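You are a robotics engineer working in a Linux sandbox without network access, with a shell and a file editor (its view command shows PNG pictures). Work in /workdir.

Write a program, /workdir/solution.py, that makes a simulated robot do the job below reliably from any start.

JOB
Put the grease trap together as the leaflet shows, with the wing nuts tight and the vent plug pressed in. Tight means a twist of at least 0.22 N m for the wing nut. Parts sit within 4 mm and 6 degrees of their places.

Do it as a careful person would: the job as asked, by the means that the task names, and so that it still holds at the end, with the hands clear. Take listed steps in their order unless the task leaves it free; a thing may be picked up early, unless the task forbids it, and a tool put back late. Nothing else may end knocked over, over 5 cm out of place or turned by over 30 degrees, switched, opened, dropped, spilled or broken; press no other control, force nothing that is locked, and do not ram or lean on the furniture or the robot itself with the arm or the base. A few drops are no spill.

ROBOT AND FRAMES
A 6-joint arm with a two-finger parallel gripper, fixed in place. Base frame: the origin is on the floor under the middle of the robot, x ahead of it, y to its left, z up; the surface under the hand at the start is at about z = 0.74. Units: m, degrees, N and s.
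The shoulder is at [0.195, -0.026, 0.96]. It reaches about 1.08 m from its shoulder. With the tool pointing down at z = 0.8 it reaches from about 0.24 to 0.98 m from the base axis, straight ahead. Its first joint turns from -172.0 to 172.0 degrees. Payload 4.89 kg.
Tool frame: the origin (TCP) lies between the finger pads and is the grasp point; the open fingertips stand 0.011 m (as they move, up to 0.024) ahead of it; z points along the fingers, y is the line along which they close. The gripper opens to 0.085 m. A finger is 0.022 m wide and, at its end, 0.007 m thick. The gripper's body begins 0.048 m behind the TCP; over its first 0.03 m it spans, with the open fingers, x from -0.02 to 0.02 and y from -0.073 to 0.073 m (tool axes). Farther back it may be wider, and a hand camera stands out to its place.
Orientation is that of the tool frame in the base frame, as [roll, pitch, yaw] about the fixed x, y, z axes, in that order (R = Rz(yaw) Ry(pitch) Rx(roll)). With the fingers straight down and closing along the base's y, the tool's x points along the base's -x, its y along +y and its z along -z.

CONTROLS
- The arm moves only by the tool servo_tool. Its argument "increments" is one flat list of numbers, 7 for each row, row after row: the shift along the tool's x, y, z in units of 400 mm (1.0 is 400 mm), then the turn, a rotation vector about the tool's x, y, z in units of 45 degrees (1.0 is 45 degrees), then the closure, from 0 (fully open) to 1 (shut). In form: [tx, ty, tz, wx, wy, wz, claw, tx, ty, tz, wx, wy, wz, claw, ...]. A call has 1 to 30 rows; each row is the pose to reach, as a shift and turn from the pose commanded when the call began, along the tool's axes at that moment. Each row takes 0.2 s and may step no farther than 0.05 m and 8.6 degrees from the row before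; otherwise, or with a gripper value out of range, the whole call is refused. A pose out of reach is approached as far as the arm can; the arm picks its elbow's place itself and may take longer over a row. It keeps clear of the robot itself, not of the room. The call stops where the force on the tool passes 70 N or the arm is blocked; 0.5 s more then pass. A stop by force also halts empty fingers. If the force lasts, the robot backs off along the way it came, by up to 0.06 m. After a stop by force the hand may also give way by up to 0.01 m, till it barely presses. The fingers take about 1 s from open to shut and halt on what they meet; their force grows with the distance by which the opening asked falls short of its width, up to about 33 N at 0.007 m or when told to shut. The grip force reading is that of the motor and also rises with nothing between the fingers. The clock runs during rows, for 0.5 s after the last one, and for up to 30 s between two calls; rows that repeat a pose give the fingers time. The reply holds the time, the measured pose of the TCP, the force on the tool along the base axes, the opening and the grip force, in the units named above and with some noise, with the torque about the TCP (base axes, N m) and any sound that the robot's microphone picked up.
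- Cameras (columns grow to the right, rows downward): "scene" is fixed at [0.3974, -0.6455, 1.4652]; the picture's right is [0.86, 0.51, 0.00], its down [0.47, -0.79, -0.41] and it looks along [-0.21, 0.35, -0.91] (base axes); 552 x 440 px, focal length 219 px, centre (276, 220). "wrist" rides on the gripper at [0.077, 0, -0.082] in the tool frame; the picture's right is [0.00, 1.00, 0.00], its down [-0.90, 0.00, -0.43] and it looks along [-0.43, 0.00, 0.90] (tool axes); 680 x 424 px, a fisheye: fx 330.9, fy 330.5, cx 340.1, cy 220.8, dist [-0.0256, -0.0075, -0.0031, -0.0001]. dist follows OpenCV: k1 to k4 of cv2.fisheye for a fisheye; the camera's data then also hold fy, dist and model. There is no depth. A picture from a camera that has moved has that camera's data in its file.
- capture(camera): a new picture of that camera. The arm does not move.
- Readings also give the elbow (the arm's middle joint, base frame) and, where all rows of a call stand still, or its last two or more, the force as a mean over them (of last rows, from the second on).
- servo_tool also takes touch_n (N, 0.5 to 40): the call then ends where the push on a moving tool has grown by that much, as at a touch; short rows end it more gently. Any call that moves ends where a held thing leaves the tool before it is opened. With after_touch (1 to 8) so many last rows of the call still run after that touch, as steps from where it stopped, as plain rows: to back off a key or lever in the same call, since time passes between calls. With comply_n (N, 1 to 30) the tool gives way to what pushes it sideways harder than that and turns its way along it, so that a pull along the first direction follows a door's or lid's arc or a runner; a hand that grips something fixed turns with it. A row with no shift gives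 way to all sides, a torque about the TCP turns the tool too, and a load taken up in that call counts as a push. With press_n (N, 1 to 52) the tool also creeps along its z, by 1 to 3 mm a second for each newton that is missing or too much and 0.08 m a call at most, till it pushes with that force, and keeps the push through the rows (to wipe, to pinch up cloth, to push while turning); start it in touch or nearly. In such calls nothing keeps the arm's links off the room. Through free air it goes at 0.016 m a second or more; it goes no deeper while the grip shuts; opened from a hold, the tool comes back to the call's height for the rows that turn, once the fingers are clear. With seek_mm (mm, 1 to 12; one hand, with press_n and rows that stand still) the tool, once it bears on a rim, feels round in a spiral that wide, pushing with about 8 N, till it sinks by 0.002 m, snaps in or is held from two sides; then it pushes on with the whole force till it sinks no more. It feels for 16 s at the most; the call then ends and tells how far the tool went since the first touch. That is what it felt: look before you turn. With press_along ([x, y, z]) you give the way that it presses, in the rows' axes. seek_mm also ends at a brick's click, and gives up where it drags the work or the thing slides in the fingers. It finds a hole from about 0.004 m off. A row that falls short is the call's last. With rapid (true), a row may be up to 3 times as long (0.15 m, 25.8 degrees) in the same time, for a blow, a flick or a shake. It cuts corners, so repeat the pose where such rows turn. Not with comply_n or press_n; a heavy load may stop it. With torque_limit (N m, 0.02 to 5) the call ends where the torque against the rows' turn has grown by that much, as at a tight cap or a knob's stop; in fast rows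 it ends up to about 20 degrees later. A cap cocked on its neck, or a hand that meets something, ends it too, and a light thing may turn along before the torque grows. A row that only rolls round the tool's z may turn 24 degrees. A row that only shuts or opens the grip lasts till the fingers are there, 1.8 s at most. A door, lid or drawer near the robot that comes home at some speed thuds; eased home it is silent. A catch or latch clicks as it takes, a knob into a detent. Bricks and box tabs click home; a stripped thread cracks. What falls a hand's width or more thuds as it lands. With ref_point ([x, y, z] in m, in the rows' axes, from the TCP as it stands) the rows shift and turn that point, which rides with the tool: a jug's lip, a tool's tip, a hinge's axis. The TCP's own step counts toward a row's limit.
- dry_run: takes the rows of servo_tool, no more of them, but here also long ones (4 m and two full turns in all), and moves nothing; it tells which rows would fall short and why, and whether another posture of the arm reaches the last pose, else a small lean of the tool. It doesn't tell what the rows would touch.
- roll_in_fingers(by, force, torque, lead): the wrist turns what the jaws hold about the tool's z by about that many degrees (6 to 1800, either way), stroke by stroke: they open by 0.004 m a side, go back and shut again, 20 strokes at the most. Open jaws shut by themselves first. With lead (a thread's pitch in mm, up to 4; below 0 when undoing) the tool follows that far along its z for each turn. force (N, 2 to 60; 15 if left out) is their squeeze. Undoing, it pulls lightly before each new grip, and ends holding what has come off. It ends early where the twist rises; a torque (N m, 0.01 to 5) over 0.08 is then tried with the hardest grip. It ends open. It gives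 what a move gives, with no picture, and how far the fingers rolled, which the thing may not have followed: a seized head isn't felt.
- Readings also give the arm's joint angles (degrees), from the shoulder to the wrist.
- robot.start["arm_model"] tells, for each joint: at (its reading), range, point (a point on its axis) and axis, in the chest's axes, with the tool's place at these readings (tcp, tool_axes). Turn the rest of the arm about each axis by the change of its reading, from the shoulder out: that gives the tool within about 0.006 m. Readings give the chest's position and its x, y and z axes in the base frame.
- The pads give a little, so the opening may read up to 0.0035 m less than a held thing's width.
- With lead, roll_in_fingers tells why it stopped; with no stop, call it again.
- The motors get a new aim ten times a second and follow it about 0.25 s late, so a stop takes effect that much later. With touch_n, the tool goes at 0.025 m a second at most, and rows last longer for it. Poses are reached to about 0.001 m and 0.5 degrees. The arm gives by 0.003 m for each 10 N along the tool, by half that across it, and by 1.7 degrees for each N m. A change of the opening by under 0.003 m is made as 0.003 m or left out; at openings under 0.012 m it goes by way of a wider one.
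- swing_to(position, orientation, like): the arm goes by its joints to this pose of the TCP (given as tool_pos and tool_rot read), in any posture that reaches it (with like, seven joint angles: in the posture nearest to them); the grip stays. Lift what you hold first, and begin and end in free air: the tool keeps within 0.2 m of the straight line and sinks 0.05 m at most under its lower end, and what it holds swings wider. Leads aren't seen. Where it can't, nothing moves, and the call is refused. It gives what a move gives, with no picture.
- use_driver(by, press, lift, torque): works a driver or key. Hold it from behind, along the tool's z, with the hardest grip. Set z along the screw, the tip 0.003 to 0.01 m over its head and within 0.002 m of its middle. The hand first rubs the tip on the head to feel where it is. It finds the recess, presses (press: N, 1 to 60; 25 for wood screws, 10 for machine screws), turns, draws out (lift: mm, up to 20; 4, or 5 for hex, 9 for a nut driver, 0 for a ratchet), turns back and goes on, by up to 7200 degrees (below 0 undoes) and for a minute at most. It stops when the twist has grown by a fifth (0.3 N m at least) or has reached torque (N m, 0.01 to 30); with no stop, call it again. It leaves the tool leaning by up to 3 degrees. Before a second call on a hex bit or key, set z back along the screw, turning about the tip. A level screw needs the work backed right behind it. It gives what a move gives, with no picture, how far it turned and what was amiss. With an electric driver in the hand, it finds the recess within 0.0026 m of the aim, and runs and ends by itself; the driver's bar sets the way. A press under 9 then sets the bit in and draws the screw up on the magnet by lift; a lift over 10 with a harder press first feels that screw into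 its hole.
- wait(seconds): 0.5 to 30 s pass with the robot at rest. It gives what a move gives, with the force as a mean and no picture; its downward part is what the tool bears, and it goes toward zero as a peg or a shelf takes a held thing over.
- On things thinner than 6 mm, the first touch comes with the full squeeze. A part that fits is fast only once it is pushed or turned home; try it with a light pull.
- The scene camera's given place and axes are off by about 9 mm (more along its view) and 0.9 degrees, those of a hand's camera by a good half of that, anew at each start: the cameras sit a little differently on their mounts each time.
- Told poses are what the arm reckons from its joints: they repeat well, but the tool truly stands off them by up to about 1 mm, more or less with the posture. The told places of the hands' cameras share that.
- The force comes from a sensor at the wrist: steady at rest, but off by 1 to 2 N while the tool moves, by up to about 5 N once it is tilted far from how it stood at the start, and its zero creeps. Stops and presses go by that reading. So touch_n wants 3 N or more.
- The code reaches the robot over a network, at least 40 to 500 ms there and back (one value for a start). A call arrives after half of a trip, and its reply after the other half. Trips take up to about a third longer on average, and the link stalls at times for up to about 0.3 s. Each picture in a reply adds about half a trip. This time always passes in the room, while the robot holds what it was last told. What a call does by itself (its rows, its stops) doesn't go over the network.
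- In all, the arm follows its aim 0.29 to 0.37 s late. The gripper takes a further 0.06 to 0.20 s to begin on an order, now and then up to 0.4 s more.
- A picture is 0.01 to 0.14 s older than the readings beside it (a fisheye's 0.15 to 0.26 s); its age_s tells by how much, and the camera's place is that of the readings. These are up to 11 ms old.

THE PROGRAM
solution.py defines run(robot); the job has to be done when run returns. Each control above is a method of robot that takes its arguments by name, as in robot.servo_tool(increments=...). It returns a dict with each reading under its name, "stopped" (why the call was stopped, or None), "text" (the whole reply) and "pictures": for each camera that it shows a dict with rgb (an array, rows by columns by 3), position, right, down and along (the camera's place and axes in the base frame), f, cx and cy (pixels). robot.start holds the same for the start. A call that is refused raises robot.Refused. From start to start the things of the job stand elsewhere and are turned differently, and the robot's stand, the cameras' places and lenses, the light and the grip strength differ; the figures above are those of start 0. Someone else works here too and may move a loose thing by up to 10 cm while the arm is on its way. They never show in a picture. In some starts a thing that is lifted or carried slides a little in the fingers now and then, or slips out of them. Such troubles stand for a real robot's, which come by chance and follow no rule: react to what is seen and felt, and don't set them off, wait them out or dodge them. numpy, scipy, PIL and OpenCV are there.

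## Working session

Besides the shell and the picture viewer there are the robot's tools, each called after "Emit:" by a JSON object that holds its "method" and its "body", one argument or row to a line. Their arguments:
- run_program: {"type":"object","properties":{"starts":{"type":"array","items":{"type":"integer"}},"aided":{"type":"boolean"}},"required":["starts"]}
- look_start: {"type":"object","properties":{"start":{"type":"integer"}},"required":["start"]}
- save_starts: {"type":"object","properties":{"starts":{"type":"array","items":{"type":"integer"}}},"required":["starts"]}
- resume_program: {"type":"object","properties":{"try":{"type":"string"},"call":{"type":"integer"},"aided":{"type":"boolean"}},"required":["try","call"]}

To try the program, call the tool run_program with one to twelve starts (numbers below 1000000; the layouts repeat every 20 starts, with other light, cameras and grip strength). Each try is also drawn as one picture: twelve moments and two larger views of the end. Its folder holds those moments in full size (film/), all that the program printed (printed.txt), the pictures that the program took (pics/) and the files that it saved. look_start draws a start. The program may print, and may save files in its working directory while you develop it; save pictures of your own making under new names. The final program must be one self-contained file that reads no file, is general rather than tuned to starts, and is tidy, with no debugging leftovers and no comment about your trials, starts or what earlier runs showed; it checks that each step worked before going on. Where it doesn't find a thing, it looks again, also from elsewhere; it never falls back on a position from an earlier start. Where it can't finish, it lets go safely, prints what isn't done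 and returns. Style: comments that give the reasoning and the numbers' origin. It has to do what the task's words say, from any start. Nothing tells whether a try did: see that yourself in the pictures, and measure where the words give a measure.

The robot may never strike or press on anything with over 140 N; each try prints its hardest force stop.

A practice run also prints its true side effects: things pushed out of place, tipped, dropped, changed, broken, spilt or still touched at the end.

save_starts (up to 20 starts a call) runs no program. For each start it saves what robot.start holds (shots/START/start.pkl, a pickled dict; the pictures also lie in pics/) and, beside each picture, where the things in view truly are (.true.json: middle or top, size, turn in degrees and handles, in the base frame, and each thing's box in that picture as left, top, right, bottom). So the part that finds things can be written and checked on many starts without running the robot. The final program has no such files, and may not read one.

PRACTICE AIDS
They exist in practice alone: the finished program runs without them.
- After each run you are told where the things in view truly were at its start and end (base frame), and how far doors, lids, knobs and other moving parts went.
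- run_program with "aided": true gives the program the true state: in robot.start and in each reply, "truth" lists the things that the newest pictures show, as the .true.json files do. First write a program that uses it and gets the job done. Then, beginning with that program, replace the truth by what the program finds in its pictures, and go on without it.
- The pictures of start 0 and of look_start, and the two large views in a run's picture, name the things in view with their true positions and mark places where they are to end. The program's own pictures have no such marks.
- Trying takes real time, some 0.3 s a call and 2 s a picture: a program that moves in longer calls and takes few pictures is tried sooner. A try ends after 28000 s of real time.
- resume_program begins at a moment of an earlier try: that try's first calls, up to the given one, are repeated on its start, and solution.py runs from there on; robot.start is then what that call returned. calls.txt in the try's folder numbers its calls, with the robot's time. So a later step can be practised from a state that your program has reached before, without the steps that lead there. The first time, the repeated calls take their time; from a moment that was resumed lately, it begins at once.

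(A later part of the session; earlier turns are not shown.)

```bash
cd /workdir; sed -n 620,1130p solution.py
```

```text
def wing(side):
    outline = [(5, -9), (15.5, -5), (18, 6), (14, 10), (6, 0)]
    return np.array([(side * x, y, z) for x, z in outline for y in (-1.8, 1.8)]) * MM


def at(x, y, z, yaw=0):
    return upright(np.array([x, y, z]) * MM, yaw)


# The tank's origin is in the middle of the gasket's top, 113 mm over the table; x points to the outlet.
TANK_TOP = TABLE + 113 * MM
STUD_TOP, LID_TOP = 19, 3.5
STUDS = [(138, 48), (-138, -48), (138, -48), (-138, 48)]      # crosswise, so that the lid is drawn down evenly
GASKET = rectangle(131, 64, 0, 1)
WALLS = [box((-152, 152), (56 * s, 72 * s), (-113, 0)) for s in (1, -1)]
WALLS += [box((123 * s, 152 * s), (-72, 72), (-113, 0)) for s in (1, -1)]
WALLS += [box((x - 3, x + 3), (y - 3, y + 3), (0, STUD_TOP)) for x, y in STUDS]
HULL = [box((-126, 126), (-59, 59), (-113, 0)), box((-152, 152), (-72, 72), (-4, 0))]      # its body and its flange
TANK = Thing("tank", WALLS, GASKET, period=180, cues=[(GASKET + rectangle(148, 72, 0, 0, 8), "grey")])
# Only the cup's ring, which is off the middle, tells the empty tank's ends apart.
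CUP_RING = Thing("cup ring", WALLS, circle(36, 0, -33.5, 29.5, 0, 48) + circle(36, 0, -33.5, 25.5, 0, 48))

BLUE, YELLOW, GREEN = baffle("blue", (-90, -69)), baffle("yellow", (-39, -24)), baffle("green", (-91, -76), 73)
BAFFLES = BLUE, YELLOW, GREEN
BASKET = Part("strainer basket", [box((-28, 28), (-28, 28), (-90, 0))],
              rectangle(28, 28, 0, -1) + rectangle(26, 26, 0, 1), None, 90,
              [(rectangle(29, 29, 0, -1) + rectangle(25, 25, 0, 1), "grey")])
BASKET.handled(56, 70, -8, rim=-55, doubt=0.7, falls=[90])
LYING_BASKET = BASKET.fallen[0]      # it shows best by the side that faces up
LYING_BASKET.marks = rectangle(28, 45, 28, 0, 2)
LYING_BASKET.cues, LYING_BASKET.doubt = [(LYING_BASKET.marks, "grey")], 0.75
CUP = tube("skimming cup", 27.5, 21.3, 20, 23.5, 65, "orange").handled(55, 70, -7, rim=-30, falls=[66, 85, 104])
INLET = tube("inlet pipe", 18, 10.6, 24, 13.5, 54).handled(35, 50, -10, rim=-30, doubt=0.7, falls=[90])
OUTLET = tube("outlet pipe", 18, 10.6, 24, 13.5, 84).handled(35, 50, -10, rim=-30, doubt=0.7, falls=[86])

# The lid's origin is in the middle of its plate; x points to the vent. It may lie aslant on its tray's rails.
VENT = Thing("vent", [drum(11.5, (0, 8))], circle(85, 0, 8, 7.1, 1, 24))
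PLATE = rectangle(148, 72, 0, 0, 6)
LID = Part("lid", [box((-148, 148), (-72, 72), (-3, 0)), box((-43, 43), (-8, 8), (20, 31))],
           sum((circle(x, y, 0, 4.1, 1, 10) for x, y in STUDS), PLATE), None, 180,
           [(PLATE + rectangle(43, 8, 29, 1), "grey")])
LID.handled(16, 35, 19, rim=STUD_TOP, slack=4, stand=9, leeway=(6, 6, 5, 4, 4, 4), doubt=0.4)

# Seen from close over the closed tank, the lid's ends are out of the picture, and only the vent fixes it lengthwise.
CLOSED_TANK = Thing("closed tank", LID.solids, LID.marks + VENT.marks, cues=LID.cues + VENT.cues)
ON_LID = TANK_TOP + LID_TOP * MM
BAFFLE_TOPS = TANK_TOP - 8.5 * MM

# A nut's origin is on top of its hub, with x along the wings, which rise 10 mm above it. Held by the
# hub, it stays in line with the tool, and once the hub slips the pads drive the wings.
NUT = Part("wing nut", [drum(6.5, (-11, 0), 16), wing(1), wing(-1)], circle(0, 0, 0, 3.3, 1, 14), "brass", 180,
           [(rectangle(18, 3, 0, -1, 2) + circle(0, 0, 0, 6.5, -1, 16), "brass")])
NUT.handled(13, 30, 0, rim=STUD_TOP, slack=3.5, stand=10, leeway=(5, 5, 3, 0, 0, 15), doubt=0.46,
            falls=[50, 90, 117, 140])
PITCH, THREAD = 1 * MM, 7 * MM      # the thread's lead, and the nut's way on it down to the lid
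WINGS = 46 * MM                     # the opening at which the fingers swing past the wings
WING_THICKNESS = 3.6 * MM

# The plug is a push fit, and those take 24 N at most.
PLUG = Part("vent plug", [drum(12, (-14, 0)), drum(6.5, (-24, -14))], NO_EDGES, "red", 0,
            [(circle(0, 0, 0, 12, -1), "red")])
PLUG.handled(24, 44, -2, rim=STUD_TOP, slack=3, push=28, stand=26, falls=[60, 90, 180])

# The leaflet's steps 2 to 8, with each part's seat in the tank's frame. Within a step the nearer
# part on the tray comes first. A nut's seat is where it rests on the start of the thread.
STEPS = [(YELLOW, at(-3, 0, -8.5, 90)), (GREEN, at(75, 0, -8.5, 90)), (BLUE, at(-75, 0, -8.5, 90)),
         (BASKET, at(-39, 0, -13.5)), (CUP, at(36, 0, -13)), (OUTLET, at(102, 0, -9.5)), (INLET, at(-102, 0, -9.5)),
         (LID, at(0, 0, LID_TOP)), *[(NUT, at(x, y, 21)) for x, y in STUDS], (PLUG, at(85, 0, 26))]


# ----------------------------------------------------------------------------------------------
# Moving
# ----------------------------------------------------------------------------------------------

TOUCH = 5      # newtons; the sensor is off by up to 2 while the tool moves


class Trouble(Exception):
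    """A step didn't work."""


class Missing(Trouble):
    """A thing isn't to be seen anywhere, or can't be got at."""


class Stopped(Trouble):
    """A move through free air ended early."""


class Astray(Trouble):
    """A part that was let go doesn't sit right. pose is where it is, if that is known."""

    def __init__(self, why, pose):
        super().__init__(why)
        self.pose = pose


def spread(mm, degrees):
    """The covariance of a pose's shift and turn."""
    return np.diag(np.r_[np.broadcast_to(mm, 3) * MM, np.radians([degrees] * 3)] ** 2)


class Arm:
    """Moves the tool to poses in the base frame and keeps the latest readings."""

    def __init__(self, robot):
        self.robot, self.mount = robot, np.zeros(6)
        self.note(robot.start)
        self.lens = self.pose.inverse() * View(robot.start["pictures"]["wrist"]).told
        # Rows count from the commanded pose. That isn't told, so it is estimated; doubt is its covariance.
        self.aim, self.doubt = self.pose, spread(0.5, 0.2)
        self.claw = float(np.clip(1 - self.opening / FULL_OPENING, 0, 1))

    def note(self, reply):
        self.reply = reply
        self.pose = Pose(reply["tool_pos"], turn(*reply["tool_rot"]))
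        self.opening = reply["gripper_width"]
        self.force, self.twist = np.array(reply.get("mean force", reply["ft_force"])), reply["moment"][2]

    def send(self, poses, claws=None, **options):
        """Runs through the poses, 30 rows a call. Returns why it stopped early, or None."""
        claws = claws or [self.claw] * len(poses)
        for first in range(0, len(poses), 30):
            start, rows = self.aim, []
            for pose, self.claw in zip(poses[first:first + 30], claws[first:]):
                step = start.inverse() * pose
                rows += [*step.p / 0.4, *np.degrees(spin_of(step.R)) / 45, self.claw]
            self.note(self.robot.servo_tool(increments=[float(v) for v in rows], **options))
            stopped = self.reply["stopped"] or self.reply.get("out of reach, approached as far as the arm can")
            if "seek_mm" in options or (stopped and "row's line" not in self.reply["text"]):
                # The command is reset to where the tool was at the stop, which it may have left since.
                self.aim, self.doubt = self.pose, spread(3, 3)
            elif stopped or "press_n" in options:
                pose = min(poses, key=lambda row: abs(row.p[2] - self.pose.p[2])) if stopped else pose
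                self.aim, self.doubt = pose.at_height(self.pose.p[2]), self.doubt + spread((0.5, 0.5, 3), 0)
            else:
                self.aim = pose
            lever = np.eye(6)      # an error in the turn becomes one in place as the tool travels
            lever[:3, 3:] = np.cross(np.eye(3), self.aim.p - start.p).T
            self.doubt = lever @ self.doubt @ lever.T
            if stopped:
                return stopped
        if not options and len(poses) > 1 and poses[-1] is poses[-2]:
            self.learn()
        return None

    def learn(self):
        """A Kalman step: at rest the tool stands within about 0.6 mm and 0.3 degrees of the command."""
        if np.linalg.norm(self.pose.p - self.aim.p) > 4 * MM:      # then the estimate was worse than it seemed
            self.doubt = self.doubt + spread(10, 1)
        gain = self.doubt @ np.linalg.inv(self.doubt + spread(0.6, 0.3))
        fix = gain @ np.r_[self.pose.p - self.aim.p, spin_of(self.pose.R @ self.aim.R.T)]
        self.aim = Pose(self.aim.p + fix[:3], spin(fix[3:]) @ self.aim.R)
        self.doubt = self.doubt - gain @ self.doubt

    def path(self, goals, step=0.04, start=None):
        """Rows along straight lines through the goals, with a half step at both ends of each leg."""
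        start = start or self.aim
        poses = [within_reach(start)]
        for goal in goals:
            shift, rotation = goal.p - start.p, spin_of(goal.R @ start.R.T)
            count = int(np.ceil(max(np.linalg.norm(shift) / step, np.degrees(np.linalg.norm(rotation)) / 8) - 1e-6))
            shares = np.r_[(np.arange(count) + 0.5) / count, 1] if count > 1 else [1] * count
            for share in shares:
                pose = within_reach(Pose(start.p + share * shift, spin(share * rotation) @ start.R))
                if np.linalg.norm(pose.p - poses[-1].p) > 0.049:
                    poses.append(Pose((pose.p + poses[-1].p) / 2, pose.R))
                poses.append(pose)
            start = goal
        return poses[1:] or poses

    def run(self, poses, claws=None):
        """Through free air, where any stop is a trouble."""
        stopped = self.send(poses, claws)
        if stopped:
            raise Stopped(f"the arm was stopped: {stopped}")

    def move(self, *goals, step=0.04):
        poses = self.path(goals, step)
        self.run(poses + poses[-1:] * 2)

    def travel(self, goal, height, opening=None):
        """Up to the height, across and down to the goal. The hand turns in the sense that doesn't take
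        the last joint past its stop, and the fingers move to the opening only up there, in free air."""
        start = self.aim
        (_, heading, angle), (_, end_heading, end_angle) = posture(start), posture(goal)
        yaw, end_yaw = hand_yaw(start.R), hand_yaw(goal.R)
        sweep = angle - end_angle + wrap(end_heading - heading)
        sweep += wrap(end_yaw - yaw - sweep)
        lean, end_lean = turn(z=-yaw) @ start.R, turn(z=-end_yaw) @ goal.R
        a, b = start.at_height(max(start.p[2], height)), goal.at_height(max(goal.p[2], height))
        legs = int(abs(sweep) // 120) + 1
        way = [Pose(a.p + s * (b.p - a.p), turn(z=yaw + s * sweep) @ spin(s * spin_of(end_lean @ lean.T)) @ lean)
               for s in np.arange(1, legs + 1) / legs]
        over = self.path([a, *way])
        down = self.path([goal], start=over[-1])
        claw = self.claw if opening is None else 1 - opening / FULL_OPENING
        self.run(over + over[-1:] + down + down[-1:] * 2, [self.claw] * len(over) + [claw] * (len(down) + 3))

    def swing_off_mast(self):
        """If the arm starts by the mast, it leaves by its first joint alone, in arcs of 5 degrees."""
        for _ in range(int(np.ceil((MAST_HEADING + 5 - posture(self.aim)[1]) / 5))):
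            self.move(upright(SHOULDER, 5) * Pose(-SHOULDER) * self.aim)

    def descend(self, goal, step=3 * MM):
        """Straight down to the goal; says whether it ended early, at a touch. The stop comes 0.3 s
        late and the arm gives 0.3 mm a newton, so at 3 mm a row the force peaks near 20 N."""
        return self.send(self.path([goal], step, goal.at_height(self.aim.p[2])), touch_n=TOUCH) is not None

    def lower(self, to, step=3 * MM):
        return self.descend(self.aim.at_height(to), step)

    def press(self, force, rows=8, **options):
        self.send([self.aim] * rows, press_n=force, press_along=[float(v) for v in -UP @ self.aim.R], **options)

    def grip(self, opening):
        self.send([self.aim] * 2, [1 - opening / FULL_OPENING] * 2)

    def settle(self, goal, point=(0, 0, 0)):
        """Goes to the goal and trims the command till a point that rides with the tool is where the
        goal puts it. The joints stick a little, so misses under 0.6 mm can't be trimmed away."""
        self.move(goal)
        for _ in range(2):
            miss, twist = goal(point) - self.pose(point), spin_of(goal.R @ self.pose.R.T)
            askew = np.linalg.norm(twist) > np.radians(0.5)
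            if np.linalg.norm(miss[:2]) < 0.6 * MM and not askew:
                break
            R = spin(0.6 * twist * askew) @ self.aim.R
            self.move(Pose(self.aim(point) + 0.7 * miss - R @ point, R))

    def look(self, camera="wrist"):
        return self.view(self.robot.capture(camera=camera), camera)

    def view(self, reply, camera):
        picture = reply["pictures"][camera]
        if camera != "wrist":
            return View(picture)
        self.pose = View(picture).told * self.lens.inverse()      # the tool may have crept since its last reading
        return View(picture, self.mount, self.pose, self.opening)


# ----------------------------------------------------------------------------------------------
# Finding things
# ----------------------------------------------------------------------------------------------

ROUGH, FINE = (8, 5, 3, 2), (4, 3, 2)      # search widths in pixels, round by round
CLEAR = 0.93                               # at this height the empty hand passes over the finished trap
MOVED = 0.13                               # how far around its last place a thing is looked for first
SIDES = (0.03, 0.3), (0.03, -0.3), (-0.15, 0.12), (-0.15, -0.12), (0.1, 0)      # of the tank: ahead and to the left


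def apart(a, b):
    return np.linalg.norm(a.p[:2] - b.p[:2])


def best_of(fits):
    return max(fits, key=lambda fit: fit.support, default=None)


def cheapest(ways):
    """Of tuples that begin with a cost, the one with the least."""
    return min(ways, key=lambda way: way[0])


def facing(views, pose, mark, lead=0.45):
    """The pose or its half turn, whichever shows the mark with that much more support; None if neither does."""
    poses = pose, pose.turned(180)
    a, b = (fit_edges(views, mark, p, (1.5, 1.5, 1.5, 0, 0, 0), (3, 2)).support for p in poses)
    return poses[int(b > a)] if abs(a - b) > lead else None


def matches(views, shapes, middle, span, most=4, floors=(TRAY,)):
    """The poses within span of middle in which the views show a part in one of its shapes, on one
    of the floors, best first."""
    # The contour of what lies on its side isn't level, so two views may blur it where each alone doesn't.
    searches = [(shape, views) for shape in shapes]
    if len(views) > 1:
        searches += [(shape, [view]) for shape in shapes[1:] for view in views[:2]]
    fits = []
    for (shape, seen), floor in product(searches, floors):
        level = floor - TRAY + shape.level
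        for pose in candidates(seen, shape, np.r_[middle[:2], level], span, most):
            # A baffle's cue is a mere line, which its window or holes may draw aside, so it needs the wider search.
            fit = fit_edges(views, shape, pose, shape.leeway, ROUGH if shape in BAFFLES else FINE)
            # From above, only the height tells the pipes apart (by 30 mm), or the plug from itself head down (by
            # 12 mm). So a fit loses rank once it is farther off its level than a tray's floor is off the table.
            off = abs(fit.pose.p[2] - level) / MM
            if off < 15 and (shape is shapes[0] or (fit.pose * shape.inside).tilt > TIPPED):
                fits.append((0.015 * max(0, off - 4) - fit.support, fit, shape))
    found = []
    for _, fit, shape in sorted(fits, key=lambda ranked: ranked[0]):
        pose = fit.pose * shape.inside
        if shapes[0] is BASKET and pose.tilt > TIPPED and fit.support > shape.doubt:
            pose = mouth_first(views, pose)
        if fit.support > shape.doubt and fit.count > 20 and all(apart(pose, other) > 20 * MM for other in found):
            found.append(pose)
    return found


def mouth_first(views, pose):
    """A lying basket has the same outline either way round, but by its mouth its side has no holes."""
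    band = np.array([(x, 28, z) for z in range(-13, -2) for x in range(-22, 23)]) * MM

    def roughness(end):
        return sum(view.sample(view.channel("grey"), end(band)).reshape(11, -1).std(1).mean() for view in views)

    return min(pose, pose * Pose(-UP * BASKET.height, turn(y=180)), key=roughness)


def baffle_in_hand(view, part, guess, standing=False):
    """A held baffle shows edge-on, as a strip down the picture from the near bottom corner to the far top one.
    Their rows tell its slide and its swing. If a finger hides the far one, it is taken to hang straight.
    One that stands on the tray can only be off along its length."""
    corners = np.array([(-53.5, 0, -95), (53.5, 0, 0), (-53.5, 0, 0)]) * MM
    columns, rows = view.project(view.tool(guess(corners))).astype(int).T
    band = view.channel(part.paint)[:, columns.min() - 30:columns.max() + 31]
    strip = band[:, 22:-22].max(1) - np.median(band, 1)
    middle = rows[2] + 40      # on the top edge, ahead of the fingers
    shown = strip > 0.22 * np.median(strip[middle - 20:middle + 20])
    first = middle - np.argmin(shown[middle::-1])
    last = np.flatnonzero(shown[:rows[1] + 12]).max(initial=0)
    slope, ends = np.gradient(strip), []
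    for row, sign in (first, 1), (last, -1):
        near = np.arange(max(row - 4, 0), min(row + 5, len(strip)))
        ends.append(np.average(near, weights=np.maximum(sign * slope[near], 1e-6) ** 2))
    seen = np.array([abs(first - rows[0]) < 45, rows[1] - last < 35 and not standing])

    def moved(x):
        return guess * (Pose([x[0] * MM, 0, 0]) if standing else Pose([0, 0, -x[0] * MM], turn(y=x[1])))

    def misses(x):
        return np.r_[(view.project(view.tool(moved(x)(corners[:2])))[:, 1] - ends) * seen, 0.01 * x[0], 0.5 * x[1]]

    return moved(least_squares(misses, [0.0, 0.0], bounds=(-25, 25)).x)


def patch(view, paint, middle, span):
    """The largest patch of the paint within span of middle, as the points, 1 mm apart, at which
    its sight lines cross that level. A paint is far more saturated than its glow on the bench."""
    steps = np.arange(-span, span, MM)
    grid = middle + np.stack(np.meshgrid(steps, steps, [0.0]), -1).reshape(-1, 3)
    painted = view.sample(view.channel(paint) - 0.3 * view.balanced().max(2), grid) > 4
    labels = cv2.connectedComponents(painted.reshape(len(steps), -1).astype(np.uint8))[1].ravel()
    return grid[painted & (labels == np.bincount(labels[painted], minlength=1).argmax())]


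def dropped_baffle(views, part, near):
    """The pose of a baffle that lies anyhow, or None. Its shadow, as cast from each camera on the level
    of near, has to span its patch of paint in most directions: it may be part hidden, or mirrored in steel."""
    angles = np.radians(np.arange(0, 360, 15))
    directions = np.array([np.cos(angles), np.sin(angles), 0 * angles]) / MM
    patches = [(view.camera.p, patch(view, part.paint, near, 0.17)) for view in views]
    spans = [(eye, (points @ directions).max(0)) for eye, points in patches if len(points) > 200]
    if len(spans) < 3:
        return None

    def placed(x):
        return Pose(near + x[:3] * 0.05, spin(x[3:6])) * Pose(UP * part.height / 2)

    def misses(x):      # the last unknown: by how many mm the blur shrinks a patch all round
        corners, over = placed(x)(part.corners), []
        for eye, span in spans:
            shadow = eye + (corners - eye) * (near[2] - eye[2]) / (corners[:, 2:] - eye[2])
            over += [*(shadow @ directions).max(0) - span - x[6]]
        return np.r_[over, 2 * x[6]]

    def filled(pose):
        """How far its gaps would be filled with paint, in the views that face it."""
        slants = [abs(unit(view.camera.p - pose.p) @ pose.R[:, 1]) for view in views]
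        points = pose(np.vstack([part.gaps, part.gaps * [1, 1, 0] - UP * 10 * MM]))
        levels = [view.sample(view.channel(part.paint), points)
                  for view, slant in zip(views, slants) if slant > 0.7 * max(slants)]
        return max(np.mean(level[:len(part.gaps)] > 0.7 * np.percentile(level, 80) + 2) for level in levels)

    ways = []
    for yaw, lean, swing in product(range(0, 180, 45), (-50, 0, 50), range(0, 180, 45)):
        fit = least_squares(misses, np.r_[0, 0, 0, spin_of(turn(x=lean, z=yaw) @ turn(y=swing)), 0], max_nfev=10)
        fit = least_squares(misses, fit.x, max_nfev=25, loss="cauchy", f_scale=1.5)
        # The outline is the same upside down and much the same on its side; only the gaps tell these apart.
        for pose in placed(fit.x), placed(fit.x) * Pose(-UP * part.height, turn(y=180)):
            ways.append((np.sqrt(2 * fit.cost / len(fit.fun)) + 2 * filled(pose), pose))
    fit = fit_edges(views, part, cheapest(ways)[1], (5, 5, 5, 4, 4, 4), FINE)
    return fit.pose if fit.support > 0.4 else None


def gaskets_in(view, middle):
    """The tank as a single view of an uncorrected camera may show it. That leaves its height in doubt,
    and the rim's other edges fit nearly as well at other heights, so each height keeps its fit."""
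    fits = [fit_edges([view], TANK, pose, (10, 10, 15, 0, 0, 3), ROUGH) for rise in (-18, -9, 0, 9, 18)
            for pose in candidates([view], TANK, np.r_[middle[:2], TANK_TOP + rise * MM], MOVED, 1)]
    return [fit for i, fit in enumerate(fits) if all(abs(fit.pose.p[2] - other.pose.p[2]) > MM for other in fits[:i])]


class Bench:
    """Knows where the tank and the loose parts are, and looks for them."""

    def __init__(self, arm):
        self.arm = arm
        self.tank = None
        self.landmark = TANK, Pose()      # what the tank is followed by, and where that is in its frame
        self.fitted = []                  # (part, seat) of what is in the tank
        self.places = {}                  # part: where loose ones were last seen
        self.spare = None                 # a spot on which a part may be set down
        self.sides = cycle(product([(0, 90), (-40, 50)], SIDES))

    def look_from(self, hand):
        with suppress(Stopped):      # then the picture is taken from as near as the arm got
            self.arm.travel(hand, CLEAR, FULL_OPENING)
        return self.arm.look()

    def look_at(self, target, distance, yaw, pitch):
        return self.look_from(viewpoint(target, distance, yaw, pitch))

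    def heading(self):
        return np.degrees(np.arctan2(*(self.tank.p - SHOULDER)[1::-1]))

    def outward(self, yaw):
        """The yaw or its opposite, whichever keeps the hand camera on the robot's side."""
        return self.heading() + wrap(yaw - self.heading(), 180)

    def beside(self, ahead, left):
        return self.tank.p + turn(z=self.heading()) @ [ahead, left, 0]

    def from_above(self):
        return viewpoint(self.beside(0.06, 0), 0.36, self.heading(), -15)

    def look_over(self, ahead, left, across):
        """A view of the bench at a place relative to the tank. The fingers hide the picture's far part,
        so the camera aims 80 mm beyond the middle of what it is to show."""
        yaw = self.heading() + across
        return self.look_at(self.beside(ahead, left) + turn(z=yaw) @ [0.08, 0, -0.07], 0.42, yaw, -5)

    def find_tank(self):
        """Looks in the latest pictures, then all round from higher up, and confirms each sighting from
        above. The hand only turns on the spot for that, since nothing is known yet about the walls.
        A tray or the leaflet may fit the gasket fairly well too, so doubtful sightings wait till the end."""
        arm, ahead = self.arm, np.array([0.4, 0, TANK_TOP])      # 0.8 m around this point covers the arm's reach
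        views, sightings = [arm.view(arm.robot.start, camera) for camera in ("scene", "wrist")], []
        for angle in (0, 80, 160, -80, -160, None):
            fits = [fit_edges([view], TANK, pose, (10, 10, 15, 0, 0, 3), (3, 2, 2))
                    for view in views for pose in candidates([view], TANK, ahead, 0.8, 2)]
            sightings += [fit for fit in fits if fit.count > 140]      # most of the gasket has to be in view
            while (fit := best_of(sightings)) and fit.support > (0.6 if angle is None else 0.87):
                sightings = [other for other in sightings if apart(other.pose, fit.pose) > 30 * MM]
                self.tank = fit.pose.at_height(TANK_TOP)
                view = self.look_from(self.from_above())
                fit = best_of(gaskets_in(view, self.tank.p))
                if fit and fit.support > 0.75:
                    self.tank = fit.pose.at_height(TANK_TOP)
                    return view
            if angle is not None:
                high = Pose([*arm.aim.p[:2], 1.15], hand_rotation(posture(arm.aim)[1] - angle, 10))
                views = [self.look_from(high), arm.look("scene")]
        raise Trouble("the tank wasn't found")

    def calibrate(self, near, views):
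        """Corrects the hand camera's mount on the tank: views from opposite sides, near and far, only agree
        on the gasket's place once the mount is right. Returns the tank's pose, or None if they never do."""
        mount = self.arm.mount

        def doubt(pair):      # the two near views share the mount's error, so they must show the same height
            a, b = pair
            return abs(a.pose.p[2] - b.pose.p[2]) / 0.05 - a.support - b.support

        for a, b in sorted(product(*(gaskets_in(view, self.tank.p) for view in near)), key=doubt)[:4]:
            # The mount's error shifts the two opposite views oppositely, so their mean is a good first guess.
            tank = a.pose.shifted((b.pose.p - a.pose.p) / 2).at_height(TANK_TOP)
            mount[:] = [*(tank.p - a.pose.p) @ near[0].told.R, 0, 0, 0]
            for seen in near, views:
                fit = fit_edges(seen, TANK, tank, (10, 10, 0.1, 0, 0, 3), (8, 6, 4, 3, 2), calibrate=True)
                tank = fit.pose.at_height(TANK_TOP)
            if fit.support > 0.9:
                return tank
        return None

    def survey(self):
        """Takes an overview, with two near views of the tank from opposite sides, and notes where everything is."""
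        self.arm.swing_off_mast()
        for _ in range(3):
            self.arm.mount[:] = 0
            views = [self.find_tank(), self.look_over(0.03, 0.3, 0), self.look_over(0.03, 0.3, 90)]
            yaw = self.outward(self.tank.yaw) + 90
            near = [self.look_at(self.tank.p, 0.2, yaw + half, -22) for half in (0, 180)]
            views += near + [self.look_over(0.03, -0.3, -90), self.look_over(0.03, -0.3, 0)]
            tank = self.calibrate(near, views)
            self.tank = tank and facing(near, tank, CUP_RING, 0.12)
            if self.tank:
                return self.note_places(views)
        raise Trouble("the tank couldn't be measured")

    def note_places(self, views):
        parts = [part for part, _ in STEPS]
        for part in dict(STEPS):
            poses = matches(views, [part], self.tank.p, 0.62, 12 if part is NUT else 4)
            self.places[part] = [pose for pose in poses if not self.over_tank(pose.p)][:parts.count(part)]
        # The basket goes in early and leaves a level spot on its tray, with room all round.
        self.spare = self.place_of(BASKET).at_height(TRAY).p

    def follow_tank(self, view, overview):
        """Brings the tank's pose up to date; says whether the view left no doubt. From near by, a tank
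        that was pushed along its length still fits its long edges and one that wasn't may seem to fit
        elsewhere, so only an overview may tell a new place."""
        thing, offset = self.landmark
        expected = self.tank * offset
        fit = fit_edges([view], thing, expected, (2, 2, 0, 0, 0, 0.5), FINE)
        other = best_of(fit_edges([view], thing, pose, (6, 6, 0, 0, 0, 3), FINE)
                        for pose in candidates([view], thing, expected.p, MOVED, 2))
        better = other and other.count > 50 and other.support > max(fit.support + 0.08, 0.7)
        if better and apart(other.pose, fit.pose) > 2 * MM:
            if not overview:
                return False
```

```bash
cd /workdir; sed -n 1130,1480p solution.py
```

```text
                return False
            fit = other
        elif fit.count < 40 or fit.support < 0.5:
            return False
        elif overview and apart(fit.pose, expected) < 3 * MM:      # less than a view from so far can be off
            return True
        pose = upright(fit.pose.p, expected.yaw + wrap(fit.pose.yaw - expected.yaw, 180))
        self.tank = pose * offset.inverse()
        return True

    def closed(self):
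        return LID in dict(self.fitted)

    def over_tank(self, point, margin=0.0):
        return gap(point[None], self.tank, TANK.corners + UP) < margin

    def under_flange(self, point):
        """Whether fingers at the point would be there, in part. What lies in the tank lies higher."""
        return point[2] < TANK_TOP - 45 * MM and self.over_tank(point, 25 * MM)

    def look_for(self, place, distance, yaw):
        """A slanting view of a loose part. Its sight line passes the level of the tank's rim 50 mm to
        the side; if the rim is there, the camera looks straight down or, failing that, from elsewhere."""
        ways = [(yaw, 0, 0.05), (yaw, -25, 0)] + [(yaw + k, 0, 0.05) for k in sorted(range(-150, 181, 30), key=abs)]
        free = [way for way in ways if not self.over_tank(place.p - turn(z=way[0]) @ [way[2], 0, 0], 0.02)]
        return self.look_at(place.p, distance, *(free if free and place.p[2] < TANK_TOP else ways)[0][:2])

    def loose(self, views, part, middle, span):
        """Where such a part stands or lies beside the tank or else on its lid, best match first."""
        shapes, beside = [part, *part.fallen], [view.behind(tank=(self.tank, HULL)) for view in views]
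        found = [pose for pose in matches(beside, shapes, middle, span)
                 if any(view.shows(pose.p[None], 0)[0] for view in beside)]
        if found or not self.closed():
            return found
        taken = [self.tank * seat for other, seat in self.fitted if other is part]
        return [pose for pose in matches(views, shapes, middle, span, 8, [ON_LID + MM])
                if self.over_tank(pose.p) and all(apart(pose, seat) > 15 * MM for seat in taken)]

    def in_tank(self, part, place):
        """Where a part that was lost at the place lies in the open tank, if it does. It may rest on anything
        from the flange down to a ring's bracket. Only near views tell it from the many edges there."""
        if self.closed() or not part.fallen or not self.over_tank(place.p, 60 * MM):
            return None
        middle = self.tank([np.clip(self.tank.inverse()(place.p)[0], -0.1, 0.1), 0, 0])
        views = [self.look_at(middle, 0.23, self.heading() + k, -10) for k in (-110, 0, 110)]
        shapes = [part, *part.fallen, *(Fallen(part, tilt) for tilt in (30, 45, 65, 110))]
        taken = [self.tank * seat for _, seat in self.fitted]
        self.places[part] = [pose for pose in matches(views, shapes, middle, 0.16, 4, TANK_TOP - np.arange(6) * 12 * MM)
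                             if self.over_tank(pose.p, 20 * MM)
                             and all(np.linalg.norm(pose.p - seat.p) > 12 * MM for seat in taken)][:1]
        return next(iter(self.places[part]), None)

    def sight(self, views, part, place):
        """Looks for the part that was at the place, and notes where it is now. None if it doesn't show."""
        self.forget(part, place)
        found = self.loose(views, part, place.p, MOVED)
        if part is LID:
            found = [pose for pose in (facing(views, pose, VENT) for pose in found) if pose]
        if not found:
            return None
        place = min(found, key=lambda pose: apart(pose, place)) if part is NUT else found[0]
        self.forget(part, place)
        self.places[part].insert(0, place)
        return place

    def place_of(self, part):
        """Where such a part was last seen. If nowhere, the bench is searched side by side, each
        from two directions, and then once more from two others. A search goes on where the last one
        ended, so that something that merely looks like the part can't hold it up."""
        for _ in range(2 * len(SIDES)):
            if not self.places[part]:
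                turns, (ahead, left) = next(self.sides)
                views = [self.look_over(ahead, left, across * np.copysign(1, left)) for across in turns]
                self.places[part] = self.loose(views, part, self.beside(ahead, left), 0.3)[:1]
        if not self.places[part]:
            raise Missing(f"no {part.name} was found")
        return self.places[part][0]

    def find_dropped(self, part):
        """Finds a baffle that lies anyhow: its paint in an overview, then its pose from four sides."""
        lost = (self.places[part] or [self.tank])[0].p - self.tank.p
        for across, (ahead, left) in product((0, 40), [(lost @ turn(z=self.heading()))[:2], *SIDES]):
            view = self.look_over(ahead, left, across)
            points = patch(view, part.paint, self.beside(ahead, left) - 0.03 * UP, 0.3)
            if len(points) > 800:      # mm2: a tenth of its face, and more than its picture on the leaflet
                near = points.mean(0)
                views = [self.look_at(near, 0.3, self.heading() + across / 2 + k, -3) for k in (-130, -50, 30, 110)]
                if pose := dropped_baffle(views, part, near):
                    self.places[part] = [pose]
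                    return pose
        raise Missing(f"the {part.name} was lost")

    def forget(self, part, pose):
        self.places[part] = [place for place in self.places[part] if apart(place, pose) > 20 * MM]

    def obstacles(self, near, but=None):
        """The tank and the parts within 0.2 m of near, as (pose, corners), less what is at the place but."""
        things = [(part, self.tank * seat) for part, seat in self.fitted]
        things += [(part, pose) for part, poses in self.places.items() for pose in poses
                   if but is None or apart(pose, but) > 12 * MM]
        things = [(part, pose) for part, pose in things if gap(near[None], pose, part.corners) < 0.2]
        return [(pose, solid) for thing, pose in [(TANK, self.tank), *things] for solid in thing.solids]


# ----------------------------------------------------------------------------------------------
# The job
# ----------------------------------------------------------------------------------------------

CARRY = 0.905      # the height of a carried part's foot: 15 mm over the lid's handle on the tank
LEANING = 1.0      # the height at which a hand that leans far over passes everything with its camera
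TIGHT = 0.32       # N m: half as much again as is asked, for the thread's friction and the sensor's error
ASKEW = 26 * MM    # the opening that takes a baffle's edge at 45 degrees, with 4 mm to spare at each finger
TRIES = 8


def room(hand, points, obstacles):
    """The least gap from the hand, given by its points, and the wrist to the obstacles."""
    points, joints = hand(points), wrist_joints(hand)[0]
    gaps = [min(gap(points, *obstacle), gap(joints, *obstacle) - WRIST_GIRTH) for obstacle in obstacles]
    return min(*gaps, joints[:, 2].min() - WRIST_GIRTH - TRAY)


def awkward(hand, points, obstacles, wrist=0):
    """A cost for working at this pose: for lack of room or reach, and for the last joint's way from wrist."""
    stretch, heading, angle = posture(hand.raised(0.03))
    free = room(hand, points, obstacles) / MM
    # The leaflet and the wall stand behind the kit. So the camera is best kept on the robot's
    # side, and the hand shouldn't lean outward by more than 20 degrees.
    camera_out, _, fingers_out = turn(z=heading)[:, 0] @ hand.R
    # The weights make a millimetre short of what is needed outweigh any mere liking.
    return (0.3 * max(0, 15 - free) + 3 * max(0, 5 - free)
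            + 3 * max(0, camera_out) + 100 * max(0, -fingers_out - 0.35)
            + 10 * max(0, stretch - STRETCH) / MM + 100 * (heading < MAST_HEADING and stretch < MAST_STRETCH)
            + 0.02 * abs(angle - wrist) + 20 * max(0, abs(angle) - WRIST_RANGE + 4))


def upright_pitch(lay):
    """The hand's pitch at which a part that lies so in the tool frame stands upright."""
    return np.degrees(np.arctan2(-lay.R[0, 2], -lay.R[2, 2]))


def rolled(start, degrees, sink=0.0, rate=24):
    """Rows that roll the tool about its z, which tightens for positive degrees, and sink it along z."""
    count = int(np.ceil(abs(degrees) / rate))
    return [start * Pose([0, 0, sink * k / count], turn(z=degrees * k / count)) for k in range(1, count + 1)]


class Job:
    def __init__(self, robot):
        self.arm = Arm(robot)
        self.bench = Bench(self.arm)
        self.part = None           # what is in the hand
        self.held = None           # its pose in the tool frame
        self.bias = None           # from its pose as the hand camera shows it to the true one
        self.match = 0.0           # the support of its fit in the hand when it was gripped
        self.origin = None         # where it was taken from
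        self.turned = 0.0          # how far the latest nut has been turned
        self.barred = []           # poses at which the fingers met something other than their part

    def cost(self, hand, points, obstacles):
        """How awkward a grip at this pose is. The trays' rims, pegs and clips are only known by touch."""
        alike = [other for other in self.barred
                 if apart(hand, other) < 20 * MM and np.linalg.norm(spin_of(hand.R @ other.R.T)) < np.radians(25)]
        return awkward(hand, points, obstacles) + 30 * len(alike)

    def plan(self, part, pose, seat):
        """The least awkward way to take the part and put it in: its pose and its seat, each turned
        to suit the hand, and the grasp. The hand leans only where reach or room call for it."""
        points, seat_pose = hand_points(part.opening), self.bench.tank * seat
        loose, fixed = self.bench.obstacles(pose.p, but=pose), self.bench.obstacles(seat_pose.p)
        ways = []
        for pitch in 0, 10, -10, -20, -30:
            # In the tank there is room for the fingers only along the seat's y. A nut may go on
            # any way round, best with the wrist wound back for a long first turn.
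            step, wrist = (30, -150) if part is NUT else (180, 0)
            grasp = part.grasp(pitch)
            put = {j: awkward(seat_pose.turned(j) * grasp, points, fixed, wrist) for j in range(0, 360, step)}
            for k in range(0, 360, part.period or 15):
                j = k if part is LID else min(put, key=put.get)
                cost = self.cost(pose.turned(k) * grasp, points, loose) + put[j] + 0.3 * abs(pitch)
                ways.append((cost, pose.turned(k), grasp, seat.turned(j)))
        return cheapest(ways)[1:]

    def hover(self, part, pose, seat):
        """Brings the open fingers to 15 mm over the part; returns the plan."""
        pose, grasp, seat = self.plan(part, pose, seat)
        self.arm.travel((pose * grasp).raised(part.top - part.grip_z + 22 * MM), CLEAR, part.opening)
        return pose, grasp, seat

    def approach(self, part, seat):
        """Brings the open fingers over the part. It is measured from two views at right angles, the
        second from just over it; they agree only if it hasn't been moved in between."""
        arm, bench = self.arm, self.bench
        for attempt in range(TRIES):
            place = bench.place_of(part)
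            pose, grasp, _ = self.plan(part, upright(place.p, place.yaw), seat)
            far = bench.look_for(place, 1.07 - place.p[2], bench.outward(pose.yaw + 90))
            seen = bench.sight([far], part, place)
            if attempt or not seen or self.lies_badly(part, seen, seat):      # one view may mistake how it lies
                side = bench.look_for(seen or place, 1.02 - place.p[2], bench.outward(pose.yaw))
                seen = bench.sight([far, side], part, seen or place)
                if seen and self.lies_badly(part, seen, seat):
                    self.set_aside(part, seen)
                    continue
            if not seen:
                if lying := bench.in_tank(part, place):
                    self.set_aside(part, lying)
                continue
            pose, grasp, turned_seat = self.hover(part, seen, seat)
            near = arm.look()
            pose = fit_edges([far, near], part, pose, part.leeway, ROUGH).pose
            if part is LID:      # its long edges would fit anywhere along them, so it is known by its vent
                agrees = facing([near], pose, VENT)
            else:
                agrees = fit_edges([near], part, pose, (0,) * 6, (2,)).support > 0.8 * part.doubt
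            if agrees:
                return pose, grasp, turned_seat
        raise Trouble(f"the {part.name} couldn't be made out from near by")

    def lies_badly(self, part, place, seat):
        """Whether the part has tipped over, or is a small one that leaves the hand no room for its proper grip."""
        if part.long or place.tilt > TIPPED:
            return place.tilt > TIPPED
        pose, grasp, _ = self.plan(part, place, seat)
        free = room(pose * grasp, hand_points(part.opening), self.bench.obstacles(pose.p, but=pose))
        return free < 4 * MM or self.by_a_rim(part, place)

    def by_a_rim(self, part, place):
        """Whether it is a standing nut at whose hub the fingers were barred. Only a nut is as low as a tray's rim."""
        return (part is NUT and place.tilt < TIPPED and apart(place, Pose(self.bench.spare)) > 30 * MM
                and any(apart(place, hand) < 20 * MM for hand in self.barred))

    def stances(self, pose, point, width, floor, yaws):
        """The ways to grip the part at the pose by that width at the point, as (cost, yaw, pitch, hand), best first."""
        points, obstacles = hand_points(width + 16 * MM), self.bench.obstacles(point, but=pose)
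        # The fingertips fit under the tank's flange.
        bulk = points[points[:, 2] < -10 * MM] if self.bench.under_flange(point) else points
        found = []
        for yaw, pitch in product(yaws, range(-60, 61, 10)):
            hand = pinch(point, width, yaw, pitch)
            lift = max(0, floor + 3 * MM - hand(points)[:, 2].min())      # the fingers grow as they shut
            cost = self.cost(hand.raised(lift), bulk, obstacles) + 0.1 * (lift / MM) ** 2 + 0.1 * abs(pitch)
            found.append((cost, yaw, pitch, hand.raised(lift)))
        return sorted(found, key=lambda way: way[0])

    def plan_aside(self, part, pose):
        """The least awkward way to take a part that lies badly and to set it on the spare spot: the
        hand's pose for the first, its rotation for the second, and the width between the fingers. To stand
        a part up, the hand leans one way and then the other. With no room for that, the part is first laid
        down in a better direction, and a small one may be fetched there by any side."""
        spare, fallen, width = self.bench.spare, pose.tilt > TIPPED, 2 * part.size
        floor = np.clip(pose(part.corners)[:, 2].min(), TABLE, TRAY)
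        if pose.p[2] > TANK_TOP - 45 * MM and self.bench.over_tank(pose.p):
            floor = ON_LID if self.bench.closed() else BAFFLE_TOPS
        if self.by_a_rim(part, pose):      # its wings stand at least 5 mm over the rim, so one is pinched flat
            width, floor = WING_THICKNESS, max(floor, TRAY_RIM - 2 * MM)
            takes = [way for x in (-13, 13) for way in
                     self.stances(pose, pose(np.array([x, 0, 9]) * MM), width, floor, pose.yaw + np.array([0, 180]))]
        else:
            yaws = pose.yaw + np.arange(90, 450, 180 if fallen else 15)
            takes = self.stances(pose, pose(UP * part.grip_z), width, floor, yaws)
        puts = self.stances(pose, spare + UP * (part.height + part.grip_z), width, TRAY, range(0, 360, 30))
        best_yaw = next(yaw for _, yaw, pitch, _ in puts if pitch == -50)
        ways = []
        for cost, _, _, hand in takes:
            stands = upright_pitch(hand.inverse() * pose)
            ways += [(cost + more + 15 * ((stands - lean) / part.tipping()) ** 4, hand, down.R)
                     for more, _, lean, down in puts]
            if fallen and abs(stands - 90) < 35:
                ways.append((cost + 60 + 0.1 * abs(stands - 90), hand, hand_rotation(best_yaw, stands - 90)))
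        if not part.long and width > WING_THICKNESS and apart(pose, Pose(spare)) > 30 * MM:
            middle = pose(UP * (part.top - part.height) / 2)
            cost, _, pitch, hand = self.stances(pose, middle, width, floor, range(0, 360, 15))[0]
            ways.append((cost + 80, hand, hand_rotation(best_yaw, pitch)))
        return *cheapest(ways)[1:], width

    def set_aside(self, part, pose):
        """Takes the part as it lies and sets it down on the spare spot, to be taken anew from there."""
        arm, bench = self.arm, self.bench
        hand, R, width = self.plan_aside(part, pose)
        opening = width + 16 * MM
        # To get under the flange, the leaning hand comes down farther back, and leaves that way.
        entry = hand.shifted(-hand.R[:, 2] * [60 * MM, 60 * MM, 0] * bench.under_flange(pose.p)).raised(30 * MM)
        arm.travel(entry.at_height(LEANING), LEANING, opening)
        if arm.descend(entry):
            self.barred.append(hand)
            raise Trouble(f"the hand has no room over the {part.name}")
        self.shut_on(part, hand, opening, 10 * MM)      # it may lie between the tray's clips
        bench.forget(part, pose)
        held = arm.pose.inverse() * pose
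        corners = Pose(R=R)(held(part.corners))
        down = Pose(bench.spare - [*corners.mean(0)[:2], corners[:, 2].min()], R)
        bench.places[part].insert(0, down * held)
        arm.move(arm.aim.at_height(entry.p[2]), entry, step=5 * MM)
        arm.travel(down.at_height(LEANING), LEANING)
        arm.descend(down.raised(-5 * MM))
        arm.grip(opening)
        arm.move(arm.aim.at_height(LEANING))

    def shut_on(self, part, hand, opening, short):
        """From over the part: down to the hand's pose, or at most short of it, and shut."""
        arm = self.arm
        arm.move(hand.at_height(arm.aim.p[2]))
        if arm.descend(hand):
            self.barred.append(hand)
            if arm.pose.p[2] > hand.p[2] + short:
                raise Trouble(f"the fingers met something on the way down to the {part.name}")
        arm.grip(0)
        if arm.opening < 1.5 * MM:      # half of the thinnest thing that is gripped
            arm.grip(opening)
            raise Trouble(f"the fingers missed the {part.name}")

    def holding(self, part):
        """The pads give, so the opening reads up to 3.5 mm short of the width."""
        return max(0.5 * part.width, part.width - 4 * MM) < self.arm.opening < part.width + 2 * MM

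    def check_hold(self):
        if not self.holding(self.part):
            raise Trouble(f"the {self.part.name} slipped out")

    def take(self, part, pose, grasp):
        arm = self.arm
        self.shut_on(part, pose * grasp, part.opening, 3 * MM)
        if not self.holding(part):
            self.barred.append(pose * grasp)
            arm.grip(part.opening)
            raise Trouble(f"the {part.name} sits badly between the fingers")
        self.part, self.turned = part, 0.0
        if not self.bench.over_tank(pose.p):
            self.origin = pose
        self.bench.forget(part, pose)
        self.lift(pose, arm.look())

    def lift(self, pose, view):
        """Notes how the part that was gripped at the pose lies in the hand, and draws it gently out of its holder."""
        arm = self.arm
        # The pads centre the part and square it up; only in their own plane does it stay as it lay.
        lay = arm.pose.inverse() * pose
        self.held = Pose(lay.p * [1, 0, 1], turn(y=upright_pitch(lay)) @ FINGERS_DOWN)
        self.match = 0.0
        self.bias = self.in_hand(view, self.held).inverse() * self.held
        arm.move(arm.aim.raised(20 * MM), step=5 * MM)

    def plan_dropped(self, part, pose):
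        """The least awkward grip on any edge of a baffle that lies anyhow. If it lies too flat for the hand,
        the fingers take it askew, and it swings into line with them as it is lifted. Returns the hand's
        pose, the way in to it, and the baffle's pose in the hand."""
        points, obstacles = hand_points(ASKEW), self.bench.obstacles(pose.p, but=pose)
        ways = []
        for half, quarters, share, pitch, skew in product(
                (0, 180), range(4), np.linspace(-1, 1, 5), range(-40, 41, 20), range(-45, 46, 15)):
```

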